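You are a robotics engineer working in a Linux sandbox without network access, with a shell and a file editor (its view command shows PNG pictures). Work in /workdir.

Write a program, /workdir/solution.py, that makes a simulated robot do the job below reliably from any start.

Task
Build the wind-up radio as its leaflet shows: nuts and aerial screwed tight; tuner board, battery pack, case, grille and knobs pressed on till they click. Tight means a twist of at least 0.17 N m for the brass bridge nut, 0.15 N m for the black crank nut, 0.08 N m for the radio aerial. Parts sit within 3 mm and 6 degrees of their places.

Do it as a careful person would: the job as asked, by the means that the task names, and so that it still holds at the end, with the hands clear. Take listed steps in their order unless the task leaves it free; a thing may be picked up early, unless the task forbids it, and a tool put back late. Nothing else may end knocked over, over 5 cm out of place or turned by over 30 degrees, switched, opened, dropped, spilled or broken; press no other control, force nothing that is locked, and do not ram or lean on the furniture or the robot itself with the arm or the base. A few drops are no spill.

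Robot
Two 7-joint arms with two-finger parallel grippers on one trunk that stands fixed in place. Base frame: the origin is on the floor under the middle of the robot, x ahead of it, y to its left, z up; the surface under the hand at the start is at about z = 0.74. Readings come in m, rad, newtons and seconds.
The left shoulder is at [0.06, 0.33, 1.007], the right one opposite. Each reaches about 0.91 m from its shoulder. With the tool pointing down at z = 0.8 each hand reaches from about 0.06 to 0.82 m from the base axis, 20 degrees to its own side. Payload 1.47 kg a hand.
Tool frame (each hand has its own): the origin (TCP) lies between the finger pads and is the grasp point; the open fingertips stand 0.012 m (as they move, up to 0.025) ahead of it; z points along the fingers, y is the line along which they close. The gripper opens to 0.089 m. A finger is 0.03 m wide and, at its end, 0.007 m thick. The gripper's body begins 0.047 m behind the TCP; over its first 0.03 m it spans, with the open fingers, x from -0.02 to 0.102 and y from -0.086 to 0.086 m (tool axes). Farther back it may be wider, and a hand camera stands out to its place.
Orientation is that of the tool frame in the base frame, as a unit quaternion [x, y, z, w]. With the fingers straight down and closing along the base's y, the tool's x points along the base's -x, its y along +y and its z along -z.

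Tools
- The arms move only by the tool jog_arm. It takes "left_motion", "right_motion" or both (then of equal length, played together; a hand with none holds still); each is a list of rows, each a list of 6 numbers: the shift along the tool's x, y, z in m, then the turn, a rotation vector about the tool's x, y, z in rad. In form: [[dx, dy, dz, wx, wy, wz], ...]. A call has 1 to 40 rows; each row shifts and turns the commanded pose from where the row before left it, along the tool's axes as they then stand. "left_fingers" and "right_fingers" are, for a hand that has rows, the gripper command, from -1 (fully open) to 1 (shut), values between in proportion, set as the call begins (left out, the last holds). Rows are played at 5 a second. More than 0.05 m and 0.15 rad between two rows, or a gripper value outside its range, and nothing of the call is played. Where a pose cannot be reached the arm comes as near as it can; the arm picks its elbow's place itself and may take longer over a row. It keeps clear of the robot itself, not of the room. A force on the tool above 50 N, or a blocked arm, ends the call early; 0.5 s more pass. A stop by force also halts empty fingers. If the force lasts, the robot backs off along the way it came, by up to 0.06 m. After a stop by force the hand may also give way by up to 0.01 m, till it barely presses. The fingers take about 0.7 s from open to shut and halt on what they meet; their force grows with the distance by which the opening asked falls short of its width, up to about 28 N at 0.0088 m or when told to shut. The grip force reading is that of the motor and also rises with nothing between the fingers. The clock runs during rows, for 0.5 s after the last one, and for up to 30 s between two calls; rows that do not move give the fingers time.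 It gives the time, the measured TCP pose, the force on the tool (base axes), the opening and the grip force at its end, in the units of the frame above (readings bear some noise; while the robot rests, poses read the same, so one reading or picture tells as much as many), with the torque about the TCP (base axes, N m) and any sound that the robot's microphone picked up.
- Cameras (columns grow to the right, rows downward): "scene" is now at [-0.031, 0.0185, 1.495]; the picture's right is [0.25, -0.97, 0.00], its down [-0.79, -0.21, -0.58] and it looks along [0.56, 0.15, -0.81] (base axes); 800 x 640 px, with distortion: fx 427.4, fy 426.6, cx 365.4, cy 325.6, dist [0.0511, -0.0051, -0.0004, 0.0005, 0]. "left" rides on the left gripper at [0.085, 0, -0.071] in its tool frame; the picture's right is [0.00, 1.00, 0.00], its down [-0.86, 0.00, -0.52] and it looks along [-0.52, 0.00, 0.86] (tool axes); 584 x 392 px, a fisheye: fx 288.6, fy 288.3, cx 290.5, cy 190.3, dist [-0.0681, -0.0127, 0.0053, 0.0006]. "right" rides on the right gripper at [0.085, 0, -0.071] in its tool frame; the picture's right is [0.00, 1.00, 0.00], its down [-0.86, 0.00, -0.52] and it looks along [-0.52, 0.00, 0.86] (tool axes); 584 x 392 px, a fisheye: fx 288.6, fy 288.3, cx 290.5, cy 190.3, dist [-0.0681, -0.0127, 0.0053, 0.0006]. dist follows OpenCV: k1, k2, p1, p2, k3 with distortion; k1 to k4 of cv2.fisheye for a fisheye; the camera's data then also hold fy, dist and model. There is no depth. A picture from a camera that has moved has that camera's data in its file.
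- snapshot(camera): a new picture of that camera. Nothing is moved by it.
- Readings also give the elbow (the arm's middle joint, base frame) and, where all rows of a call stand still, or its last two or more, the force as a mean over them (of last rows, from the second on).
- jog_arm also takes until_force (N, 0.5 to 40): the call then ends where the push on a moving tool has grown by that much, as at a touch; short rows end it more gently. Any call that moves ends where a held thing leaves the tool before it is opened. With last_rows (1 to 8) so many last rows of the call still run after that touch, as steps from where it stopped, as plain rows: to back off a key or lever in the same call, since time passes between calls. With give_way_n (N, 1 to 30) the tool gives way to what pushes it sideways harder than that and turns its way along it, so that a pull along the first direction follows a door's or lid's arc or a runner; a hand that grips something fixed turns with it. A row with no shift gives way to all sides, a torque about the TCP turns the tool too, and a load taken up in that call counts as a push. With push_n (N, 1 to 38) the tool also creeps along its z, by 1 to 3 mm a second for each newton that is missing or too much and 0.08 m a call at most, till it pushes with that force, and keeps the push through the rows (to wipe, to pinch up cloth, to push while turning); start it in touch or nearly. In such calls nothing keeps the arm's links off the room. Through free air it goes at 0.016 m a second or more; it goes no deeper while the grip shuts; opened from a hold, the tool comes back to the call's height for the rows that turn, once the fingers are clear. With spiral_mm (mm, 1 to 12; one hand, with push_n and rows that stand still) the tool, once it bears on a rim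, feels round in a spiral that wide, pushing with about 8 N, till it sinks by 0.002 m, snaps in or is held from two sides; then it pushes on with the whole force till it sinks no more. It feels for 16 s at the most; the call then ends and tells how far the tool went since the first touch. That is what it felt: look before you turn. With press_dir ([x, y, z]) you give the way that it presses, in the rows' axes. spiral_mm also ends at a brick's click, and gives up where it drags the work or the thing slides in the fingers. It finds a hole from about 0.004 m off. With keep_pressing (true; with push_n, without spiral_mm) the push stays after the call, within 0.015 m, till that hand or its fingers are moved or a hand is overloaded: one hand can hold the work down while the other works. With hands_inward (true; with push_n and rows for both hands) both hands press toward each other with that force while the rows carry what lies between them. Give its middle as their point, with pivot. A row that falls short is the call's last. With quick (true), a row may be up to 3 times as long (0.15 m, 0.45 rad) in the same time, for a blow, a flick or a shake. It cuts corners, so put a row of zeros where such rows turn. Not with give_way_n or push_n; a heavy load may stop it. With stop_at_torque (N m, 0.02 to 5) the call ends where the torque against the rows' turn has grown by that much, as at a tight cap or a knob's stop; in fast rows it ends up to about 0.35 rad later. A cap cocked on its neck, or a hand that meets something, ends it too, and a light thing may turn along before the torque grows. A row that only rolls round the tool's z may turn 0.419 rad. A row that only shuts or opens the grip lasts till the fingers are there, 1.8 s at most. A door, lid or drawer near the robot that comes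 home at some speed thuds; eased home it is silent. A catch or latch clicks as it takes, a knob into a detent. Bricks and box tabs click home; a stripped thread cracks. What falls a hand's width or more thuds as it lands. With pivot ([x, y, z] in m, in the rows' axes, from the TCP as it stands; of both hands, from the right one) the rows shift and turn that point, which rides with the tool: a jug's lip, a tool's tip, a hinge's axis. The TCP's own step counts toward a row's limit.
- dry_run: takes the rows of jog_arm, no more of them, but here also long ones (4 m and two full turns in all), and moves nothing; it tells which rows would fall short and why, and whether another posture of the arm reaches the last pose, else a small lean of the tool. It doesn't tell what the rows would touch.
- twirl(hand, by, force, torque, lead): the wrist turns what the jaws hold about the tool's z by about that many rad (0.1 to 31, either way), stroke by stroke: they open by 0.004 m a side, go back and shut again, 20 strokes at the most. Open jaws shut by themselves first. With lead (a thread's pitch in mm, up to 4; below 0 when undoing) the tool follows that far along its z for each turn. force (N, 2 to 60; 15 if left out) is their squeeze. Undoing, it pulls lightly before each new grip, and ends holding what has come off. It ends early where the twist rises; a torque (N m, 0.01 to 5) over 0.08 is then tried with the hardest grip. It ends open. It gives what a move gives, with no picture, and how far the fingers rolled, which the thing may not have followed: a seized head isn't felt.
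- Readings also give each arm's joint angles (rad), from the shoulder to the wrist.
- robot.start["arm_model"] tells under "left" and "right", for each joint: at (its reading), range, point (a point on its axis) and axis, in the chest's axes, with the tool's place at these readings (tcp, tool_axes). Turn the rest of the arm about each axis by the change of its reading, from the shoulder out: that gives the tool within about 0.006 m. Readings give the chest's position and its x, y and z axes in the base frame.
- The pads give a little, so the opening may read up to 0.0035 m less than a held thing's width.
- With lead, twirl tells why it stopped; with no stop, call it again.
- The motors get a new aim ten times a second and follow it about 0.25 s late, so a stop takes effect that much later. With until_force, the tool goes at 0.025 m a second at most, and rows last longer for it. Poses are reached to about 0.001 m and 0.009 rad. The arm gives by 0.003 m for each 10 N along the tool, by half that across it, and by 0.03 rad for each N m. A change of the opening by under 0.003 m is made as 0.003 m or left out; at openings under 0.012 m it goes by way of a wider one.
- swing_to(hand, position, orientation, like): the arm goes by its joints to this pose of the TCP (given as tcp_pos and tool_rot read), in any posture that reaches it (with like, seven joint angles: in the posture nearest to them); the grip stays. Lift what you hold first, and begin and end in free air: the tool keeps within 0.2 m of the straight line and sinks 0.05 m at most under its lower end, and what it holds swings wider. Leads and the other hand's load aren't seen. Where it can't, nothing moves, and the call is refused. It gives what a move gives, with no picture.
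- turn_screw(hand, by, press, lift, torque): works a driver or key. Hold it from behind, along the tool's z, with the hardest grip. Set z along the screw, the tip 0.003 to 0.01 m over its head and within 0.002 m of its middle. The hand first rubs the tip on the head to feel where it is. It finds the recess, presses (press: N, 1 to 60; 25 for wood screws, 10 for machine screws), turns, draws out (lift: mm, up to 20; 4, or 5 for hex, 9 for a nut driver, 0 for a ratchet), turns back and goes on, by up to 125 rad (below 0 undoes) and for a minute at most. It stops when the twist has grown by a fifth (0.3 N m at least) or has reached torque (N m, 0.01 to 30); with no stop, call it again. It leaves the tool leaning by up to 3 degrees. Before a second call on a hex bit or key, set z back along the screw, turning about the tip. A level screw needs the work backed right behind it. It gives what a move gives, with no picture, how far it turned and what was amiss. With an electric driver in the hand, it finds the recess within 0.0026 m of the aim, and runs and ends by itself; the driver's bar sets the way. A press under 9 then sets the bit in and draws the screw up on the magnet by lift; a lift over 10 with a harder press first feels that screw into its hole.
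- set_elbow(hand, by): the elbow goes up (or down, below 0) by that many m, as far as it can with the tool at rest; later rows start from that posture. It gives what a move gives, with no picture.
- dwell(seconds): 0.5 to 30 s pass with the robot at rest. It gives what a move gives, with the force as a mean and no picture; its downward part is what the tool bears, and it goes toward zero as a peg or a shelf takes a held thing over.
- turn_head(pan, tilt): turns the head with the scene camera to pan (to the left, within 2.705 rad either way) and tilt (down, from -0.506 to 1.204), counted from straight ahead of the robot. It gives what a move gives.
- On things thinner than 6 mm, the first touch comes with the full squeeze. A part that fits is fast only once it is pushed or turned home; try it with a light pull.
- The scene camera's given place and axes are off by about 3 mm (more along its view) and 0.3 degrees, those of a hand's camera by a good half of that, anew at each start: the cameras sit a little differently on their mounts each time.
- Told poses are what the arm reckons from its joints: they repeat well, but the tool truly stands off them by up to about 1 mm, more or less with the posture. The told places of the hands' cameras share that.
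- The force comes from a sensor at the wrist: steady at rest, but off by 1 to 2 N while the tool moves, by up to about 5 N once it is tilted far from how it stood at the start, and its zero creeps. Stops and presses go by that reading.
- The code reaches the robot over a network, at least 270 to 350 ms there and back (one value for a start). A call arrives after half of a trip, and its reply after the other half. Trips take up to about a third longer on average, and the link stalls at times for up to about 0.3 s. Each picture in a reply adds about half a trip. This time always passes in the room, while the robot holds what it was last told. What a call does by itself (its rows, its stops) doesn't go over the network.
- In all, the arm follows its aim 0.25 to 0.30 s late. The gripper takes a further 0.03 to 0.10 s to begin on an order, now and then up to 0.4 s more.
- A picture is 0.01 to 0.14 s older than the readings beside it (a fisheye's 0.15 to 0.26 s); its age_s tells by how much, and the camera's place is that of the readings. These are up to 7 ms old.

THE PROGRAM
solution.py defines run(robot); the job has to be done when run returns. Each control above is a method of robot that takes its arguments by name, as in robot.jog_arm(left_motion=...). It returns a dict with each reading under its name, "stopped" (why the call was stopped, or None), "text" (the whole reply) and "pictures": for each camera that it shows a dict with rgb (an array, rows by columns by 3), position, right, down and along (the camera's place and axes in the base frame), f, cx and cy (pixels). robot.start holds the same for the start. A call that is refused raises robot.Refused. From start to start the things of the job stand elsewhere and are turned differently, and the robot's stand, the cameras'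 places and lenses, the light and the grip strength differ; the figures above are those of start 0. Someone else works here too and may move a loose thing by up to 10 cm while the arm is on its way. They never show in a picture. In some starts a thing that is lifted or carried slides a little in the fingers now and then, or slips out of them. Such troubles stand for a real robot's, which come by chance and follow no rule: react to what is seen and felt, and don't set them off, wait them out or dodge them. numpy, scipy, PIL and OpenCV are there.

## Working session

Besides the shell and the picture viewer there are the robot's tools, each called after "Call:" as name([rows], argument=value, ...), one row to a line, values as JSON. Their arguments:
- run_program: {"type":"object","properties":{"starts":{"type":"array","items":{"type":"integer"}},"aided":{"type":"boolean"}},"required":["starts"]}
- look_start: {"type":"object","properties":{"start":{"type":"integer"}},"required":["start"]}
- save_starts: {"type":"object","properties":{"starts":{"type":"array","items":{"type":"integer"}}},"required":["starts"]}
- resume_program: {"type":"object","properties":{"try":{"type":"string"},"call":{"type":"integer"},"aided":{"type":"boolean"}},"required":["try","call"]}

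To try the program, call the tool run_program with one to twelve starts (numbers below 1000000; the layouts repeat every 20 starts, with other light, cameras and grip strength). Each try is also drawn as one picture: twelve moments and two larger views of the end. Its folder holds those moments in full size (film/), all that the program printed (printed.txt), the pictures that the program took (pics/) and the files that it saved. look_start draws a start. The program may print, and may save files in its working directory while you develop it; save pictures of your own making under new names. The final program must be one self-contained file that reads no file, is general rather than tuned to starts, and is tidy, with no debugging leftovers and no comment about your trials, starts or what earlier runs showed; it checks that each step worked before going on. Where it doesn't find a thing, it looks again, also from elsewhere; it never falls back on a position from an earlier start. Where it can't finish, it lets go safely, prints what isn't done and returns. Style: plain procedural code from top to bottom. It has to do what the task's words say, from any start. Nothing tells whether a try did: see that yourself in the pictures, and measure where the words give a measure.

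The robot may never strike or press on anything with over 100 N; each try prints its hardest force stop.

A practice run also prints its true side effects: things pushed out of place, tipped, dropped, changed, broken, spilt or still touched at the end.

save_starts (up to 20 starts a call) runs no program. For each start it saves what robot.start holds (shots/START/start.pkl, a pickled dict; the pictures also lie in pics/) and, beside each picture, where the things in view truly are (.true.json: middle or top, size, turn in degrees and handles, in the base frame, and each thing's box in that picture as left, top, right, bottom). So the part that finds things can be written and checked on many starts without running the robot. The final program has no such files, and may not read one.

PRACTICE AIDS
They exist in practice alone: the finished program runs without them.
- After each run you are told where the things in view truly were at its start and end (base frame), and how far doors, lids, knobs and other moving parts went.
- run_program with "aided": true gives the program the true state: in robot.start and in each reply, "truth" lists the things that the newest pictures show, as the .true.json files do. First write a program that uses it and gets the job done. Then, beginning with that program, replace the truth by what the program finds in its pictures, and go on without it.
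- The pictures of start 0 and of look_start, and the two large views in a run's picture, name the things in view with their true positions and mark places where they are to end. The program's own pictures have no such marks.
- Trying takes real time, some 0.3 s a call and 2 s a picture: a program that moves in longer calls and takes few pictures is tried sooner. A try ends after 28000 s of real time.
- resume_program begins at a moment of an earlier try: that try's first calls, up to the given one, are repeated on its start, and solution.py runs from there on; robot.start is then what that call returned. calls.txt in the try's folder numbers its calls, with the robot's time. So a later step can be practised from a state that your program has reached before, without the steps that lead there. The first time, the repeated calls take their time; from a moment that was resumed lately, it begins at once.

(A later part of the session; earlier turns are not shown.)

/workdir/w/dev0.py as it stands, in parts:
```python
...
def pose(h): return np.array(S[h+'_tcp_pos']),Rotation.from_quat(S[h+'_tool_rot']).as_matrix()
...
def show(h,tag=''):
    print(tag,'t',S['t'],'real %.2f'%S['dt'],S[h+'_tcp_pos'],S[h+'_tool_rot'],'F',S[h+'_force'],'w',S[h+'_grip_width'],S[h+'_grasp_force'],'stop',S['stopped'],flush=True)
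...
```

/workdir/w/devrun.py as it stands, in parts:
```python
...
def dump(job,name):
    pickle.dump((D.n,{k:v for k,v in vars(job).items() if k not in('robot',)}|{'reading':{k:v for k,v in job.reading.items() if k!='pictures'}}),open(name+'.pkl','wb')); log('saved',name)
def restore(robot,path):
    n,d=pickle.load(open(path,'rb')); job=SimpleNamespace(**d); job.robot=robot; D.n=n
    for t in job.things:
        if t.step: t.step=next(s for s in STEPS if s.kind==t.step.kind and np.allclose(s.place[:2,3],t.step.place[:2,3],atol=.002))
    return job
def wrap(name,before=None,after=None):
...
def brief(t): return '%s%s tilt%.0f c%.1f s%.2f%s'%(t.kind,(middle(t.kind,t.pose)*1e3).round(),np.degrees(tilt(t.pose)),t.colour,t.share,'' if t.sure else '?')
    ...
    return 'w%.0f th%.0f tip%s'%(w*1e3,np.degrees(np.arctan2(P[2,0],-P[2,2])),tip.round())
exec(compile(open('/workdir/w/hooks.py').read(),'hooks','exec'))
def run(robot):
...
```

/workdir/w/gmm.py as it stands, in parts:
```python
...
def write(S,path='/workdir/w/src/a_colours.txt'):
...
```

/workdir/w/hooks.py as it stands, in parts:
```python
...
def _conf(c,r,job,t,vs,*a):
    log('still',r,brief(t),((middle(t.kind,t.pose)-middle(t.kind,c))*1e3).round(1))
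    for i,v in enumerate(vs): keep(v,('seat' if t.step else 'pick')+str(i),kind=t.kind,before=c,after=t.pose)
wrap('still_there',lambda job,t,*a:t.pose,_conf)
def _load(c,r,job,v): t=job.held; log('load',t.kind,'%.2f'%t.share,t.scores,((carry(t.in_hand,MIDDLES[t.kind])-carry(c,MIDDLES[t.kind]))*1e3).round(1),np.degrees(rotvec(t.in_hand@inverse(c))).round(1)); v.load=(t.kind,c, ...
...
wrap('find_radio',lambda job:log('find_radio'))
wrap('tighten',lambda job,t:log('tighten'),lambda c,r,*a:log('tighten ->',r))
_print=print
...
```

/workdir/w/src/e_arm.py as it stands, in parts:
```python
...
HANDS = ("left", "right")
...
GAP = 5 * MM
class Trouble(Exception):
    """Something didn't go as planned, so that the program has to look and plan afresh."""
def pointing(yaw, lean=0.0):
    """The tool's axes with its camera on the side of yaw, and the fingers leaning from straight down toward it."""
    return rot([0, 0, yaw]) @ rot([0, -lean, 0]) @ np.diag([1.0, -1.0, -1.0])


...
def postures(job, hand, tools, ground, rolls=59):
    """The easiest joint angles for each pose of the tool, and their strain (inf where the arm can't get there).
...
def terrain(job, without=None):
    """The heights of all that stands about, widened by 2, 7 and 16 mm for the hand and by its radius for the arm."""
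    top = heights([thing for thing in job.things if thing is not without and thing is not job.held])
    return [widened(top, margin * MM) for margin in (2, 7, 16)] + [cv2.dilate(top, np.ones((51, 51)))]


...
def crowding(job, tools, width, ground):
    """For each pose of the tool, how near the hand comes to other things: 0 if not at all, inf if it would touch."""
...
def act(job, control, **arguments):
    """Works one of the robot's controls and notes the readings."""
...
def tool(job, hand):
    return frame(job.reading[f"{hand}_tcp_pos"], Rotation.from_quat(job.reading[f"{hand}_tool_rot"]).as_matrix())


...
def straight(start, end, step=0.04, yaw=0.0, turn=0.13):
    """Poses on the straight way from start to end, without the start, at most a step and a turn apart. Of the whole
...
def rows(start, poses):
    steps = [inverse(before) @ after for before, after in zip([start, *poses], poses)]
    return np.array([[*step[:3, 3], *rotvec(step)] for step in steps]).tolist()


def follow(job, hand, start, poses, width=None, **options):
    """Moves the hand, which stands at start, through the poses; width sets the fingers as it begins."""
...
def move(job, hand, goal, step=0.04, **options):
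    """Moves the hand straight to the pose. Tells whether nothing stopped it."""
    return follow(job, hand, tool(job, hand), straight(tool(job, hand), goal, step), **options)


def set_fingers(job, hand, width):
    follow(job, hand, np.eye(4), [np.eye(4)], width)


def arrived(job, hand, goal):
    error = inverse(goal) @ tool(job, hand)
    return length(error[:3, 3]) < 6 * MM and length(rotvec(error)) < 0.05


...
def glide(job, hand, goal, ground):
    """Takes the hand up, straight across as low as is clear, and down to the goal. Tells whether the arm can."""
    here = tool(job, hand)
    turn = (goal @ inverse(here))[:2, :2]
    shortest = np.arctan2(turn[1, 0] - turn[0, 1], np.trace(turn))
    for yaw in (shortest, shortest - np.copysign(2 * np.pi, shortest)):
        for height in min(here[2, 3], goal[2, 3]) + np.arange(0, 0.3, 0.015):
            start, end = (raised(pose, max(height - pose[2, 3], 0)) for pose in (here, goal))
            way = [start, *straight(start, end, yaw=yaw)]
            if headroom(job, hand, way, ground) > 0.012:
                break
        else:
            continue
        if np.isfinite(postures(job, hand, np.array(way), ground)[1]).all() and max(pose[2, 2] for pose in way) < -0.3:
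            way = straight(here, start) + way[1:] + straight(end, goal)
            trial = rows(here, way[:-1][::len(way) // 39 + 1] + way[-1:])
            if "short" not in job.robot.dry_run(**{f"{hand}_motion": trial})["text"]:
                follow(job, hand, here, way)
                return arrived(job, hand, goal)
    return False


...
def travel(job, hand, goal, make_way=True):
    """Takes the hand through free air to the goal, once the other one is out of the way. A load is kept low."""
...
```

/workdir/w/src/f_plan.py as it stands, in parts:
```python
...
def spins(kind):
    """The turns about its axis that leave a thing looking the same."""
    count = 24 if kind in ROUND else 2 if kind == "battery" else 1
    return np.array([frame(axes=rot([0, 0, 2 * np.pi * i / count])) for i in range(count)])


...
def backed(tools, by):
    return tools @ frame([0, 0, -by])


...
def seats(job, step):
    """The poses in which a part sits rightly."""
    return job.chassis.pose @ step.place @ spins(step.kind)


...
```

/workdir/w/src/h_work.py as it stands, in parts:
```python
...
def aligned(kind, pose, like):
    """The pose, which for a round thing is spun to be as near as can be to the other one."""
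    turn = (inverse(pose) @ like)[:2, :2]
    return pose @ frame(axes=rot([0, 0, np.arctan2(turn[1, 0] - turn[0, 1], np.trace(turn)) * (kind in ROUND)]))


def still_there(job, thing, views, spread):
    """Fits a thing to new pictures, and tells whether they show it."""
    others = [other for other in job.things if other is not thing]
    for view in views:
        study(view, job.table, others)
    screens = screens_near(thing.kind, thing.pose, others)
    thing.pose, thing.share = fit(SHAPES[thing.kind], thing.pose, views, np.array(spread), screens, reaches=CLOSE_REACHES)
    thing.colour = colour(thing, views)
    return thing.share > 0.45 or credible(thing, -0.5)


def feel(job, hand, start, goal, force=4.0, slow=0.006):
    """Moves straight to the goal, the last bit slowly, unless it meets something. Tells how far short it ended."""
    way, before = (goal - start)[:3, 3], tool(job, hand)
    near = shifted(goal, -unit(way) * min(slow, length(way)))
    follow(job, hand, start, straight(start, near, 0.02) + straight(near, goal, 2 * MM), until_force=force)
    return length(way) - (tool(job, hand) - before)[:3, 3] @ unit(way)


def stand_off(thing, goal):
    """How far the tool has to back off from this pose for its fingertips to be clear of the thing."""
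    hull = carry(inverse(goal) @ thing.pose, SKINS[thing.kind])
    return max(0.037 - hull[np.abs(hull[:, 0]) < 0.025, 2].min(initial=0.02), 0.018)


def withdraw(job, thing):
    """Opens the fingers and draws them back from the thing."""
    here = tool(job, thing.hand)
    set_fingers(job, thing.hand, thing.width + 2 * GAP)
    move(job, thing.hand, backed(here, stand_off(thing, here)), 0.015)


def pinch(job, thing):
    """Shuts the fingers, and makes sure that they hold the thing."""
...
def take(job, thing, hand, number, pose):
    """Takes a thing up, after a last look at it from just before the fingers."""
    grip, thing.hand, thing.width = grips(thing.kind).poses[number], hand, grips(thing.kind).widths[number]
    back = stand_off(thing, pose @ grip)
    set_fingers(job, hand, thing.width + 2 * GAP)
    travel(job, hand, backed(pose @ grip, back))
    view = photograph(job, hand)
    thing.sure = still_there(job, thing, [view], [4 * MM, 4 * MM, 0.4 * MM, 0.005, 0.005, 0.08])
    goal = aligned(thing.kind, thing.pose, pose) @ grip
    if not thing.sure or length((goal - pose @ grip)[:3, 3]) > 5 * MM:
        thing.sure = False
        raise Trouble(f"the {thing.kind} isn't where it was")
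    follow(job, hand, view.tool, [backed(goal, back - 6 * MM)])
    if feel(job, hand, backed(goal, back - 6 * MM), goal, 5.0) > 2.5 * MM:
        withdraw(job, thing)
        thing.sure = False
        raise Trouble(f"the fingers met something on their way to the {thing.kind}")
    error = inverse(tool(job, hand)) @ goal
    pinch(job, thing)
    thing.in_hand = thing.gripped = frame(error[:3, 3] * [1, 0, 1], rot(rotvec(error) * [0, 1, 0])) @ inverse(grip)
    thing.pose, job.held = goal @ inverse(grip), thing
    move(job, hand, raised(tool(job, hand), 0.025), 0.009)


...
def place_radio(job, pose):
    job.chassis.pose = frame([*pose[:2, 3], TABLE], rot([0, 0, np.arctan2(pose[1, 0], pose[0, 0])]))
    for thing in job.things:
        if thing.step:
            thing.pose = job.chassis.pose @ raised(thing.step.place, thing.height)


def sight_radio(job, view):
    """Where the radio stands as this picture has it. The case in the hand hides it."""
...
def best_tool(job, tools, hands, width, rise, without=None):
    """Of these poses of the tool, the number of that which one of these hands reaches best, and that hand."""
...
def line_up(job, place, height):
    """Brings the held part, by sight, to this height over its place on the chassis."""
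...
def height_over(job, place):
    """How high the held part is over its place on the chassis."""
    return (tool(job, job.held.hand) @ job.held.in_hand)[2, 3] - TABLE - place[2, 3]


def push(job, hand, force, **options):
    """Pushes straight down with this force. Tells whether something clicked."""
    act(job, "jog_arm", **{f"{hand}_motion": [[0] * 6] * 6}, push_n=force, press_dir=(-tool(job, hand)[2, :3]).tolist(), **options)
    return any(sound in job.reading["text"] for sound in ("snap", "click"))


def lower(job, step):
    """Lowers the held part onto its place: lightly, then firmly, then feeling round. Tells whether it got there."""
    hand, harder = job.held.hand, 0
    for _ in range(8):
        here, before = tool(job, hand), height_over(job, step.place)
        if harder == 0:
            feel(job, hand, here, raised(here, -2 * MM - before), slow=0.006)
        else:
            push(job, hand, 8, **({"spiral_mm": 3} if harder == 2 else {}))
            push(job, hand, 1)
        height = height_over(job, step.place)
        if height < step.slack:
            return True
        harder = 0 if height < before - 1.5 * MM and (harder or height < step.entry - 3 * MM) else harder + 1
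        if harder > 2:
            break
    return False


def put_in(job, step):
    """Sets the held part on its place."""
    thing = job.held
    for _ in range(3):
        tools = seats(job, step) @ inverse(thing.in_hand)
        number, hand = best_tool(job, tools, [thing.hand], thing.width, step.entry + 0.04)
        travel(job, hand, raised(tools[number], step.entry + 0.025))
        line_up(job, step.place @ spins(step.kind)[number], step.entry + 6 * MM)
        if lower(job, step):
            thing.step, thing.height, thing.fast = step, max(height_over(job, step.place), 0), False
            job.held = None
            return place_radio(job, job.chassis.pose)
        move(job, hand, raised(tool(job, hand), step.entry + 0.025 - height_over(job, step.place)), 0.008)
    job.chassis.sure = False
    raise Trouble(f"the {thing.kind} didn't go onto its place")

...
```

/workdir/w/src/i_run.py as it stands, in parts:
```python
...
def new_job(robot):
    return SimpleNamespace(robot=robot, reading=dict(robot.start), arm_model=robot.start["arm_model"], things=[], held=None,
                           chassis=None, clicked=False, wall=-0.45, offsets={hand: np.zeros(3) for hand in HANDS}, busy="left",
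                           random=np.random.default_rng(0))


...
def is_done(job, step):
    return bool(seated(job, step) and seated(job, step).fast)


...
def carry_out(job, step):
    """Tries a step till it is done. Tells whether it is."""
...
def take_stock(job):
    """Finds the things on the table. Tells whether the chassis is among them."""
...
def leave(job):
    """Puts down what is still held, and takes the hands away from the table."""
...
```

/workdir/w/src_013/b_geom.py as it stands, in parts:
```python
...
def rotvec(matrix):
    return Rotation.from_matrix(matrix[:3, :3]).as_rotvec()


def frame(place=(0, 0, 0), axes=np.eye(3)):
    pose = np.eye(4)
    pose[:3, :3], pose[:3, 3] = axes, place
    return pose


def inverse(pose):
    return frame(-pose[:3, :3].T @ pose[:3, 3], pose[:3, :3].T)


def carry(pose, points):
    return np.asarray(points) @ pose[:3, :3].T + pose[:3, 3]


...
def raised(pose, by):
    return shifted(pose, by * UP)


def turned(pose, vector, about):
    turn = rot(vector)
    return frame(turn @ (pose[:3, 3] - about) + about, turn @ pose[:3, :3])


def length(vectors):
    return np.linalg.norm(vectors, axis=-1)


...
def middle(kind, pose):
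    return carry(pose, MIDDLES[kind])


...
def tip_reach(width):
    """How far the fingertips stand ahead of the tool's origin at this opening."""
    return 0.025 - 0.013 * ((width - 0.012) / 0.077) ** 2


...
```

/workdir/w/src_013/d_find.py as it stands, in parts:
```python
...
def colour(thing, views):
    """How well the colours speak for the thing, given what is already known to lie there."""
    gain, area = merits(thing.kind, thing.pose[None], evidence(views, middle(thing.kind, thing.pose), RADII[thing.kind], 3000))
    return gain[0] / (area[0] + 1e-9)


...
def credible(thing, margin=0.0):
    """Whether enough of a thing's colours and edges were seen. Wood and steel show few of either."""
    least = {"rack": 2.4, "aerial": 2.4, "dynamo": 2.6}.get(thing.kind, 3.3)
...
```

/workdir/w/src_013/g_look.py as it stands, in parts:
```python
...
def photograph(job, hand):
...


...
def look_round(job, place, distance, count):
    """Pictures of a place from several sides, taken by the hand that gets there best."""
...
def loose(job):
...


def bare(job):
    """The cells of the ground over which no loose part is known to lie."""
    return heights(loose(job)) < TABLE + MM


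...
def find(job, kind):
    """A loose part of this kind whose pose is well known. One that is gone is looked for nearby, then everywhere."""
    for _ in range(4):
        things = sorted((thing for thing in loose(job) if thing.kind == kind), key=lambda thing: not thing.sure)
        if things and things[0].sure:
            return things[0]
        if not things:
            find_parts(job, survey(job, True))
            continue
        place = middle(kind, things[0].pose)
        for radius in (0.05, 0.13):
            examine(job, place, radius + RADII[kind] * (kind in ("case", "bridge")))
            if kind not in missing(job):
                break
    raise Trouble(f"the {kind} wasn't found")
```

```bash
cd /workdir/w; python3 - <<'E'
s=open('src/h_work.py').read()
head=s[:s.index('def push(job')]
tail='''def push(job, hand, force, **options):
    """Pushes straight down with this force for a while."""
    act(job, "jog_arm", **{f"{hand}_motion": [[0] * 6] * 6}, push_n=force, press_dir=(-tool(job, hand)[2, :3]).tolist(), **options)


def lower(job, step, feel_round):
    """Lowers the held part onto its place: lightly, then firmly, then maybe feeling round. Tells whether it got there."""
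    hand, harder = job.held.hand, 0
    for _ in range(8):
        here, before = tool(job, hand), height_over(job, step.place)
        if harder == 0:
            feel(job, hand, here, raised(here, -2 * MM - before), slow=0.006)
        else:
            push(job, hand, 8, **({"spiral_mm": 3} if harder == 2 else {}))
            push(job, hand, 1)
        height = height_over(job, step.place)
        if height < step.slack:
            return True
        harder = 0 if height < before - 1.5 * MM and (harder or height < step.entry - 3 * MM) else harder + 1
        if harder > 1 + feel_round:
            break
    return False


def put_in(job, step):
    """Sets the held part on its place."""
    thing = job.held
    for attempt in range(3):
        tools = seats(job, step) @ inverse(thing.in_hand)
        number, hand = best_tool(job, tools, [thing.hand], thing.width, step.entry + 0.025)
        travel(job, hand, raised(tools[number], step.entry + 0.025))
        line_up(job, step.place @ spins(step.kind)[number], step.entry + 6 * MM)
        job.clicked = False
        if lower(job, step, feel_round=attempt > 0) or job.clicked:
            thing.step, thing.height, thing.fast = step, max(height_over(job, step.place), 0), False
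            job.held = None
            return place_radio(job, job.chassis.pose)
        move(job, hand, raised(tool(job, hand), step.entry + 0.025 - height_over(job, step.place)), 0.008)
    job.chassis.sure = False
    raise Trouble(f"the {thing.kind} didn't go onto its place")


def come_to(job, thing, hand, way, width, short=0.0):
    """Brings the hand, by sight, to a part on the radio: to this pose in the chassis' frame, or so much short of it.

    Gives that pose in the base frame."""
    thing.hand, thing.width, back = hand, width, stand_off(thing, job.chassis.pose @ way)
    set_fingers(job, hand, width + 2 * GAP * (short == 0))
    travel(job, hand, backed(job.chassis.pose @ way, back))
    view = photograph(job, hand)
    goal = frame((sight_radio(job, view) @ way)[:3, 3], (job.chassis.pose @ way)[:3, :3])
    follow(job, hand, view.tool, [backed(goal, back - 6 * MM)])
    if feel(job, hand, backed(goal, back - 6 * MM), backed(goal, short)) > 2.5 * MM + short:
        withdraw(job, thing)
        thing.sure = False
        raise Trouble(f"the fingers met something on their way to the {thing.kind}")
    return goal


def inspect(job, thing):
    """Looks whether a part that was let go is on its place. If one picture leaves a doubt, it takes more."""
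    views = [photograph(job, thing.hand)]
    seat = sight_radio(job, views[0]) @ thing.step.place
    for least, leeway in ((1.5, 0), (0.5, 3 * MM)):
        thing.pose = raised(seat, thing.height)
        refit(job, thing, views, [0.3 * MM, 0.3 * MM, 4 * MM, 0.005, 0.005, 0.05])
        error = inverse(seat) @ thing.pose
        if (thing.colour + 5 * thing.share > least and error[2, 3] < thing.step.slack + leeway
                and (thing.kind in ROUND or abs(rotvec(error)[2]) < 0.08)):
            thing.sure = True
            return place_radio(job, job.chassis.pose)
        if not leeway:
            views = look_round(job, middle(thing.kind, seat), 0.13 + RADII[thing.kind], 3)
    thing.step, thing.sure = None, False
    raise Trouble(f"the {thing.kind} doesn't sit on its place")


# ---------------------------------------------------------------------------------------------------- making fast

# Where the fingertips press on a part (mm), and the opening for that. On the tuner they stand on its two shafts.
TOPS = {"battery": (0, 0, 49.8, 0), "tuner": (0, 4, 61.3, 38.5), "case": (0, 16.5, 78, 0), "knob": (0, 0, 15.8, 0),
        "grille": (0, 0, 12.8, 0)}
TWISTS = {"brass nut": 0.17, "black nut": 0.15, "aerial": 0.08}
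# Grips for turning, in the part's frame, with the tool's origin on its axis, and their widths. The aerial's rod is
# too thin for the full twist, so it is finished by its collar, with the hand leaning past the rod.
TURNING = {"brass nut": (frame([0, 0, 0.03], pointing(0)), 0.024), "black nut": (frame([0, 0, 0.031], pointing(0)), 0.0246),
           "aerial": (frame([0, 0, 0.042], pointing(0, -0.61)), 0.0154)}
ROD = (frame([0, 0, 0.074], pointing(0)), 0.0056)
THREAD = 2 * np.pi * 6.3
NUDGES = np.linspace(-0.25, 0.25, 6)


def press_home(job, thing, force):
    """Goes slowly down till the push has grown to this force."""
    move(job, thing.hand, raised(tool(job, thing.hand), -thing.height - 0.016), 1.5 * MM, until_force=force)


def press(job, thing, in_fingers):
    """Presses a part home: as it is held, and if no click is heard, with the fingertips and more force."""
    if in_fingers:
        if not job.clicked:
            press_home(job, thing, 26)
        thing.fast, thing.height = job.clicked, 0.0
        withdraw(job, thing)
        inspect(job, thing)
    if not thing.fast:
        x, y, z, width = np.array(TOPS[thing.kind]) * MM
        top = frame([x, y, z + tip_reach(width)], pointing(np.pi / 2))
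        turns = spins(thing.kind) if thing.kind in ROUND else np.eye(4)[None]
        ways = thing.step.place @ np.concatenate([turns @ top, turns @ top @ frame(axes=rot(np.pi * UP))])
        number, hand = best_tool(job, job.chassis.pose @ ways, HANDS, width, 0.06, thing)
        goal = come_to(job, thing, hand, ways[number], width, thing.step.slack)
        job.clicked = False
        press_home(job, thing, 33)
        home = job.clicked or (tool(job, hand) - goal)[2, 3] < 2 * MM
        move(job, hand, raised(goal, 0.025), 0.01)
        set_fingers(job, hand, 0.05)
        inspect(job, thing)
        thing.fast = home


def best_arc(job, thing, grip, width):
    """For turning a part on the radio by this grip: the hand, its middle pose in the chassis' frame, and how far it
    may turn to either side."""
    ways, ground, arcs = thing.step.place @ spins(thing.kind) @ grip, terrain(job, thing), []
    room = crowding(job, job.chassis.pose @ ways, width, ground)
    for hand in HANDS:
        joints, strain = postures(job, hand, job.chassis.pose @ ways, ground)
        leap = np.abs(joints - np.roll(joints, 1, 0)).max(1) > 0.9
        cost = np.where(leap, np.inf, room + strain) + 0.5 * (hand != job.busy)
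        for half in range(1, 7):
            worst = np.max([np.roll(cost, by) for by in range(-half, half + 1)], 0) + 6 / half
            arcs.append((worst.min(), hand, ways[worst.argmin()], half * np.pi / 12))
    cost, *arc = min(arcs, key=lambda arc: arc[0])
    if np.isinf(cost):
        raise Trouble(f"no hand has room to turn the {thing.kind}")
    return arc


def clockwise(pose, angle):
    return turned(pose, -angle * UP, pose[:3, 3])


def roll(job, hand, centre, angle, width=None, **options):
    """Sets the fingers, if a width is given, and turns the hand till it stands this far clockwise of the centre pose.

    Gives the angle by which it turned, and the twist against it that the wrist reads."""
    before = rotvec(centre @ inverse(tool(job, hand)))[2]
    start = clockwise(centre, before)
    poses = straight(start, clockwise(centre, angle), yaw=before - angle, turn=0.41 if centre[2, 2] < -0.999 else 0.14)
    follow(job, hand, start, [start] * (width is not None) + poses, width, **options)
    return rotvec(centre @ inverse(tool(job, hand)))[2] - before, job.reading[f"{hand}_ft_torque"][2]


def tighten(job, thing, centre):
    """Turns on in small nudges, for as long as the part resists. Tells whether the twist that is asked for was felt
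    again and again. What the wrist reads with open fingers is taken off."""
    hand, wanted, twists = thing.hand, TWISTS[thing.kind], []
    for _ in range(6):
        idle = [roll(job, hand, centre, angle, thing.width + 2 * GAP)[1] for angle in NUDGES[[-1, 0]]]
        pinch(job, thing)
        for angle, zero in zip(NUDGES[1:], np.linspace(*idle[::-1], len(NUDGES))[1:]):
            twists.append(roll(job, hand, centre, angle)[1] - zero)
            if sum(twist > wanted for twist in twists) >= 4 or sum(twist > 1.7 * wanted for twist in twists) >= 2:
                return True
        if max(twists[-8:]) < 0.5 * wanted:
            break
    return False


def wind(job, thing, grip, width, most, to_tight=True):
    """Turns a part down its thread, stroke by stroke, by this angle or till it is tight. Tells whether it is."""
    hand, way, half = best_arc(job, thing, grip, width)
    centre, tight = come_to(job, thing, hand, way, width), False
    while half > NUDGES[-1] + 0.1 and not in_reach(job, hand, centre, [clockwise(centre, side * half) for side in (-1, 0, 1)]):
        half -= np.pi / 12
    while most > 0 and not tight:
        roll(job, hand, centre, -half, width + 2 * GAP)
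        most -= max(roll(job, hand, centre, half, 0, stop_at_torque=max(TWISTS[thing.kind], 0.12))[0], 0.3)
        if to_tight and (job.reading["stopped"] or most <= 0 or centre[2, 2] > -0.999):
            tight = tighten(job, thing, centre)
    roll(job, hand, centre, 0, width + 2 * GAP)
    thing.height = 0.0
    withdraw(job, thing)
    return tight


def screw(job, thing, in_fingers):
    """Runs a part down its thread and tightens it."""
    if in_fingers:
        withdraw(job, thing)
        inspect(job, thing)
    if thing.kind == "aerial":
        wind(job, thing, *ROD, THREAD if thing.height else THREAD / 3, to_tight=False)
    tight = wind(job, thing, *TURNING[thing.kind], THREAD / 6 if thing.kind == "aerial" else 1.3 * THREAD)
    inspect(job, thing)
    thing.fast = tight
'''
head=head.replace('''def still_there(job, thing, views, spread):
    """Fits a thing to new pictures, and tells whether they show it."""''','''def refit(job, thing, views, spread):
    """Fits a thing to new pictures, and notes how much of its edges and colours they show."""''').replace('''    thing.colour = colour(thing, views)
    return thing.share > 0.45 or credible(thing, -0.5)
''','''    thing.colour = colour(thing, views)
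''').replace('''    thing.sure = still_there(job, thing, [view], [4 * MM, 4 * MM, 0.4 * MM, 0.005, 0.005, 0.08])
    goal = aligned(thing.kind, thing.pose, pose) @ grip
    if not thing.sure or length((goal - pose @ grip)[:3, 3]) > 5 * MM:''','''    refit(job, thing, [view], [4 * MM, 4 * MM, 0.4 * MM, 0.005, 0.005, 0.08])
    goal = aligned(thing.kind, thing.pose, pose) @ grip
    if thing.share < 0.45 and not credible(thing, -0.5) or length((goal - pose @ grip)[:3, 3]) > 5 * MM:''')
open('src/h_work.py','w').write(head+tail)

s=open('src/e_arm.py').read()
s=s.replace('''            trial = rows(here, way[:-1][::len(way) // 39 + 1] + way[-1:])
            if "short" not in job.robot.dry_run(**{f"{hand}_motion": trial})["text"]:
''','''            if in_reach(job, hand, here, way[:-1][::len(way) // 39 + 1] + way[-1:]):
''').replace('''def arrived(''','''def in_reach(job, hand, start, poses):
    return "short" not in job.robot.dry_run(**{f"{hand}_motion": rows(start, poses)})["text"]


def arrived(''')
open('src/e_arm.py','w').write(s)

s=open('src/g_look.py').read()
s=s.replace('''    """A loose part of this kind whose pose is well known. One that is gone is looked for nearby, then everywhere."""
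    for _ in range(4):
        things = sorted((thing for thing in loose(job) if thing.kind == kind), key=lambda thing: not thing.sure)
''','''    """A loose part of this kind whose pose is well known; one that lies on the radio comes first. One that is gone
    is looked for nearby, then everywhere."""
    for _ in range(4):
        things = sorted((thing for thing in loose(job) if thing.kind == kind),
                        key=lambda thing: (not on_radio(job, thing), not thing.sure))
''').replace('''def bare(job):''','''def on_radio(job, thing):
    return (np.abs(carry(inverse(job.chassis.pose), middle(thing.kind, thing.pose))[:2]) < SHAPES["chassis"][0, 5:7]).all()


def bare(job):''')
open('src/g_look.py','w').write(s)

s=open('hooks.py').read()
s=s.replace("log('still',r,brief(t)","log('refit',brief(t)").replace("wrap('still_there'","wrap('refit'").replace("wrap('tighten',lambda job,t:log","wrap('tighten',lambda job,t,*a:log")
s+="wrap('best_arc',None,lambda c,r,*a:log('arc',*([r[0],round(np.degrees(r[2]))] if not isinstance(r,Trouble) else [r])))\n"
open('hooks.py','w').write(s)
E
cat > exp_full.py <<'E'
def experiment(robot):
    job=new_job(robot)
    if take_stock(job):
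        for step in STEPS:
            if not carry_out(job,step): break
    dump(job,'end'); leave(job)
    say('undone',[s.kind for s in STEPS if not is_done(job,s)],'troubles',D.troubles[:12])
E
grep -n "==== 17" /workdir/runs/013_start{1,5,14,9}/log.txt; python3 -c "exec(open('lib.py').read())"
```

```text
/workdir/runs/013_start1/log.txt:923: 990 1960.7 ==== 17 aerial
/workdir/runs/013_start5/log.txt:671: 644 1378.2 ==== 17 aerial
/workdir/runs/013_start14/log.txt:752: 767 1693.3 ==== 17 aerial
/workdir/runs/013_start9/log.txt:841: 882 1898.3 ==== 17 aerial
```

```bash
cd /workdir/w; python3 - <<'E'
s=open('src/h_work.py').read()
s=s.replace('''# Grips for turning, in the part's frame, with the tool's origin on its axis, and their widths. The aerial's rod is
# too thin for the full twist, so it is finished by its collar, with the hand leaning past the rod.
TURNING = {"brass nut": (frame([0, 0, 0.03], pointing(0)), 0.024), "black nut": (frame([0, 0, 0.031], pointing(0)), 0.0246),
           "aerial": (frame([0, 0, 0.042], pointing(0, -0.61)), 0.0154)}
ROD = (frame([0, 0, 0.074], pointing(0)), 0.0056)
THREAD = 2 * np.pi * 6.3
''','''# Grips for turning, in the part's frame, with the tool's origin on its axis, and their widths. The aerial's rod is
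# too thin for the full twist, so it is finished by its collar, with the hand leaning past the rod.
TURNING = {"brass nut": (frame([0, 0, 0.03], pointing(0)), 0.024), "black nut": (frame([0, 0, 0.031], pointing(0)), 0.0246),
           "aerial": (frame([0, 0, 0.074], pointing(0)), 0.0056)}
COLLAR = (frame([0, 0, 0.042], pointing(0, -0.61)), 0.0154)
THREAD = 7 * 2 * np.pi
''')
s=s[:s.index('def roll(')]+'''def roll(job, hand, centre, angle, width=None, **options):
    """Sets the fingers, if a width is given, and turns the hand till it stands this far clockwise of the centre pose.

    Gives the twist against a clockwise turn that the wrist then reads."""
    before = rotvec(centre @ inverse(tool(job, hand)))[2]
    start = clockwise(centre, before)
    poses = straight(start, clockwise(centre, angle), yaw=before - angle, turn=0.41 if centre[2, 2] < -0.999 else 0.14)
    follow(job, hand, start, [start] * (width is not None) + poses, width, **options)
    return job.reading[f"{hand}_ft_torque"][2]


def take_hold(job, thing, grip, width):
    """Sets open fingers about a part that is to be turned. Gives the tool's pose, and its play to either side."""
    hand, way, half = best_arc(job, thing, grip, width)
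    centre = come_to(job, thing, hand, way, width)
    while half > 0.3 and not in_reach(job, hand, centre, [clockwise(centre, side * half) for side in (-1, 0, 1)]):
        half -= np.pi / 12
    return centre, half


def wind(job, thing, centre, half):
    """Runs a part down, stroke by stroke, till the twist rises or the thread must be at its end."""
    for _ in range(int(THREAD / (2 * half)) + 1):
        roll(job, thing.hand, centre, -half, thing.width + 2 * GAP)
        roll(job, thing.hand, centre, half, 0, stop_at_torque=0.18)
        if job.reading["stopped"]:
            break
    thing.height = 0.0
    place_radio(job, job.chassis.pose)


def tighten(job, thing, centre):
    """Turns on in small nudges, for as long as the part resists. Tells whether more than the twist that is asked for
    was felt again and again. What the wrist reads with open fingers is taken off."""
    hand, wanted, twists = thing.hand, TWISTS[thing.kind], []
    for _ in range(6):
        idle = [roll(job, hand, centre, angle, thing.width + 2 * GAP) for angle in NUDGES[[-1, 0]]]
        pinch(job, thing)
        for angle, zero in zip(NUDGES[1:], np.linspace(*idle[::-1], len(NUDGES))[1:]):
            twists.append(roll(job, hand, centre, angle) - zero)
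            if sum(twist > wanted for twist in twists) >= 4:
                return True
        if len(twists) >= 10 and max(twists[-10:]) < 0.5 * wanted:
            break
    return False


def screw(job, thing, in_fingers):
    """Runs a part down its thread and tightens it."""
    if in_fingers:
        withdraw(job, thing)
        inspect(job, thing)
    centre, half = take_hold(job, thing, *TURNING[thing.kind])
    wind(job, thing, centre, half)
    if thing.kind == "aerial":
        withdraw(job, thing)
        centre, _ = take_hold(job, thing, *COLLAR)
    tight = tighten(job, thing, centre)
    withdraw(job, thing)
    inspect(job, thing)
    thing.fast = tight
'''
open('src/h_work.py','w').write(s)
E
cat > exp.py <<'E'
def experiment(robot):
    job=restore(robot,'/workdir/runs/013_start5/s17.pkl'); job.clicked=False
    def tr():
        r=robot.snapshot(camera='scene'); T=r['truth']; T=T['things'] if isinstance(T,dict) else T
        return [(x['name'][:11],x.get('yaw'),x['centre']) for x in T if any(k in x['name'] for k in('black','aerial','chassis','crank'))]
    f=roll
    def roll2(job,hand,centre,angle,width=None,**o):
        r=f(job,hand,centre,angle,width,**o)
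        if width is None or width==0: log('roll %.2f'%angle,r,tr())
        return r
    globals()['roll']=roll2
    for st in STEPS[17:]: carry_out(job,st)
    leave(job); say(D.troubles)
E
```

```text
(no output)
```

Call:
resume_program(try="013_start5", call=644, aided=true)

```text
start 5: the program ran to its end; ended at 2888 s after 791 calls; force stops 0; side effects: none; picture: runs/016_start5/film.png
truly, at the start (base frame, m): radio chassis middle [0.554, 0.083, 0.796], turned 62.0 degrees; spring drum middle [0.713, -0.234, 0.78], turned -155.0 degrees; cream gear middle [0.454, -0.387, 0.757], turned -112.0 degrees; red gear middle [0.537, -0.433, 0.757], turned -99.0 degrees; small dynamo middle [0.56, -0.167, 0.77], turned 146.0 degrees; white spacer middle [0.397, -0.311, 0.757], turned 30.0 degrees; white spacer middle [0.399, -0.217, 0.757], turned -160.0 degrees; blue gear bridge middle [0.468, -0.227, 0.769], turned -86.0 degrees; small loudspeaker middle [0.72, -0.386, 0.764], turned -146.0 degrees; yellow crank middle [0.357, -0.044, 0.755], turned -67.0 degrees; brass bridge nut middle [0.381, 0.061, 0.747], turned -124.0 degrees; brass bridge nut middle [0.351, -0.343, 0.747], turned -74.0 degrees; tuner board middle [0.33, 0.153, 0.749], turned -165.0 degrees; green battery pack middle [0.375, 0.256, 0.747], turned 147.0 degrees; teal radio case middle [0.685, 0.424, 0.779], turned -178.0 degrees; speaker grille middle [0.492, 0.358, 0.747], turned -29.0 degrees
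truly, at the end (base frame, m): radio chassis middle [0.553, 0.084, 0.796], turned 61.0 degrees; spring drum middle [0.498, 0.057, 0.792], turned -150.0 degrees; yellow crank middle [0.509, 0.076, 0.847], turned 60.0 degrees; teal radio case middle [0.553, 0.084, 0.791], turned 61.0 degrees; speaker grille middle [0.551, 0.007, 0.822], turned -26.0 degrees; black crank nut middle [0.498, 0.057, 0.849], turned -77.0 degrees; radio aerial middle [0.56, 0.191, 0.869], turned -22.0 degrees; orange radio knob middle [0.601, 0.106, 0.824], turned -14.0 degrees; orange radio knob middle [0.578, 0.066, 0.824], turned -169.0 degrees
['728 aerial: the hand found no way', '794 aerial: the hand found no way', '862 aerial: the hand found no way', '930 aerial: the hand found no way', '998 aerial: the hand found no way', '1066 aerial: the hand found no way', '1134 aerial: the hand found no way', '1202 aerial: the hand found no way', '1270 aerial: the hand found no way', '1338 aerial: the hand found no way']
```

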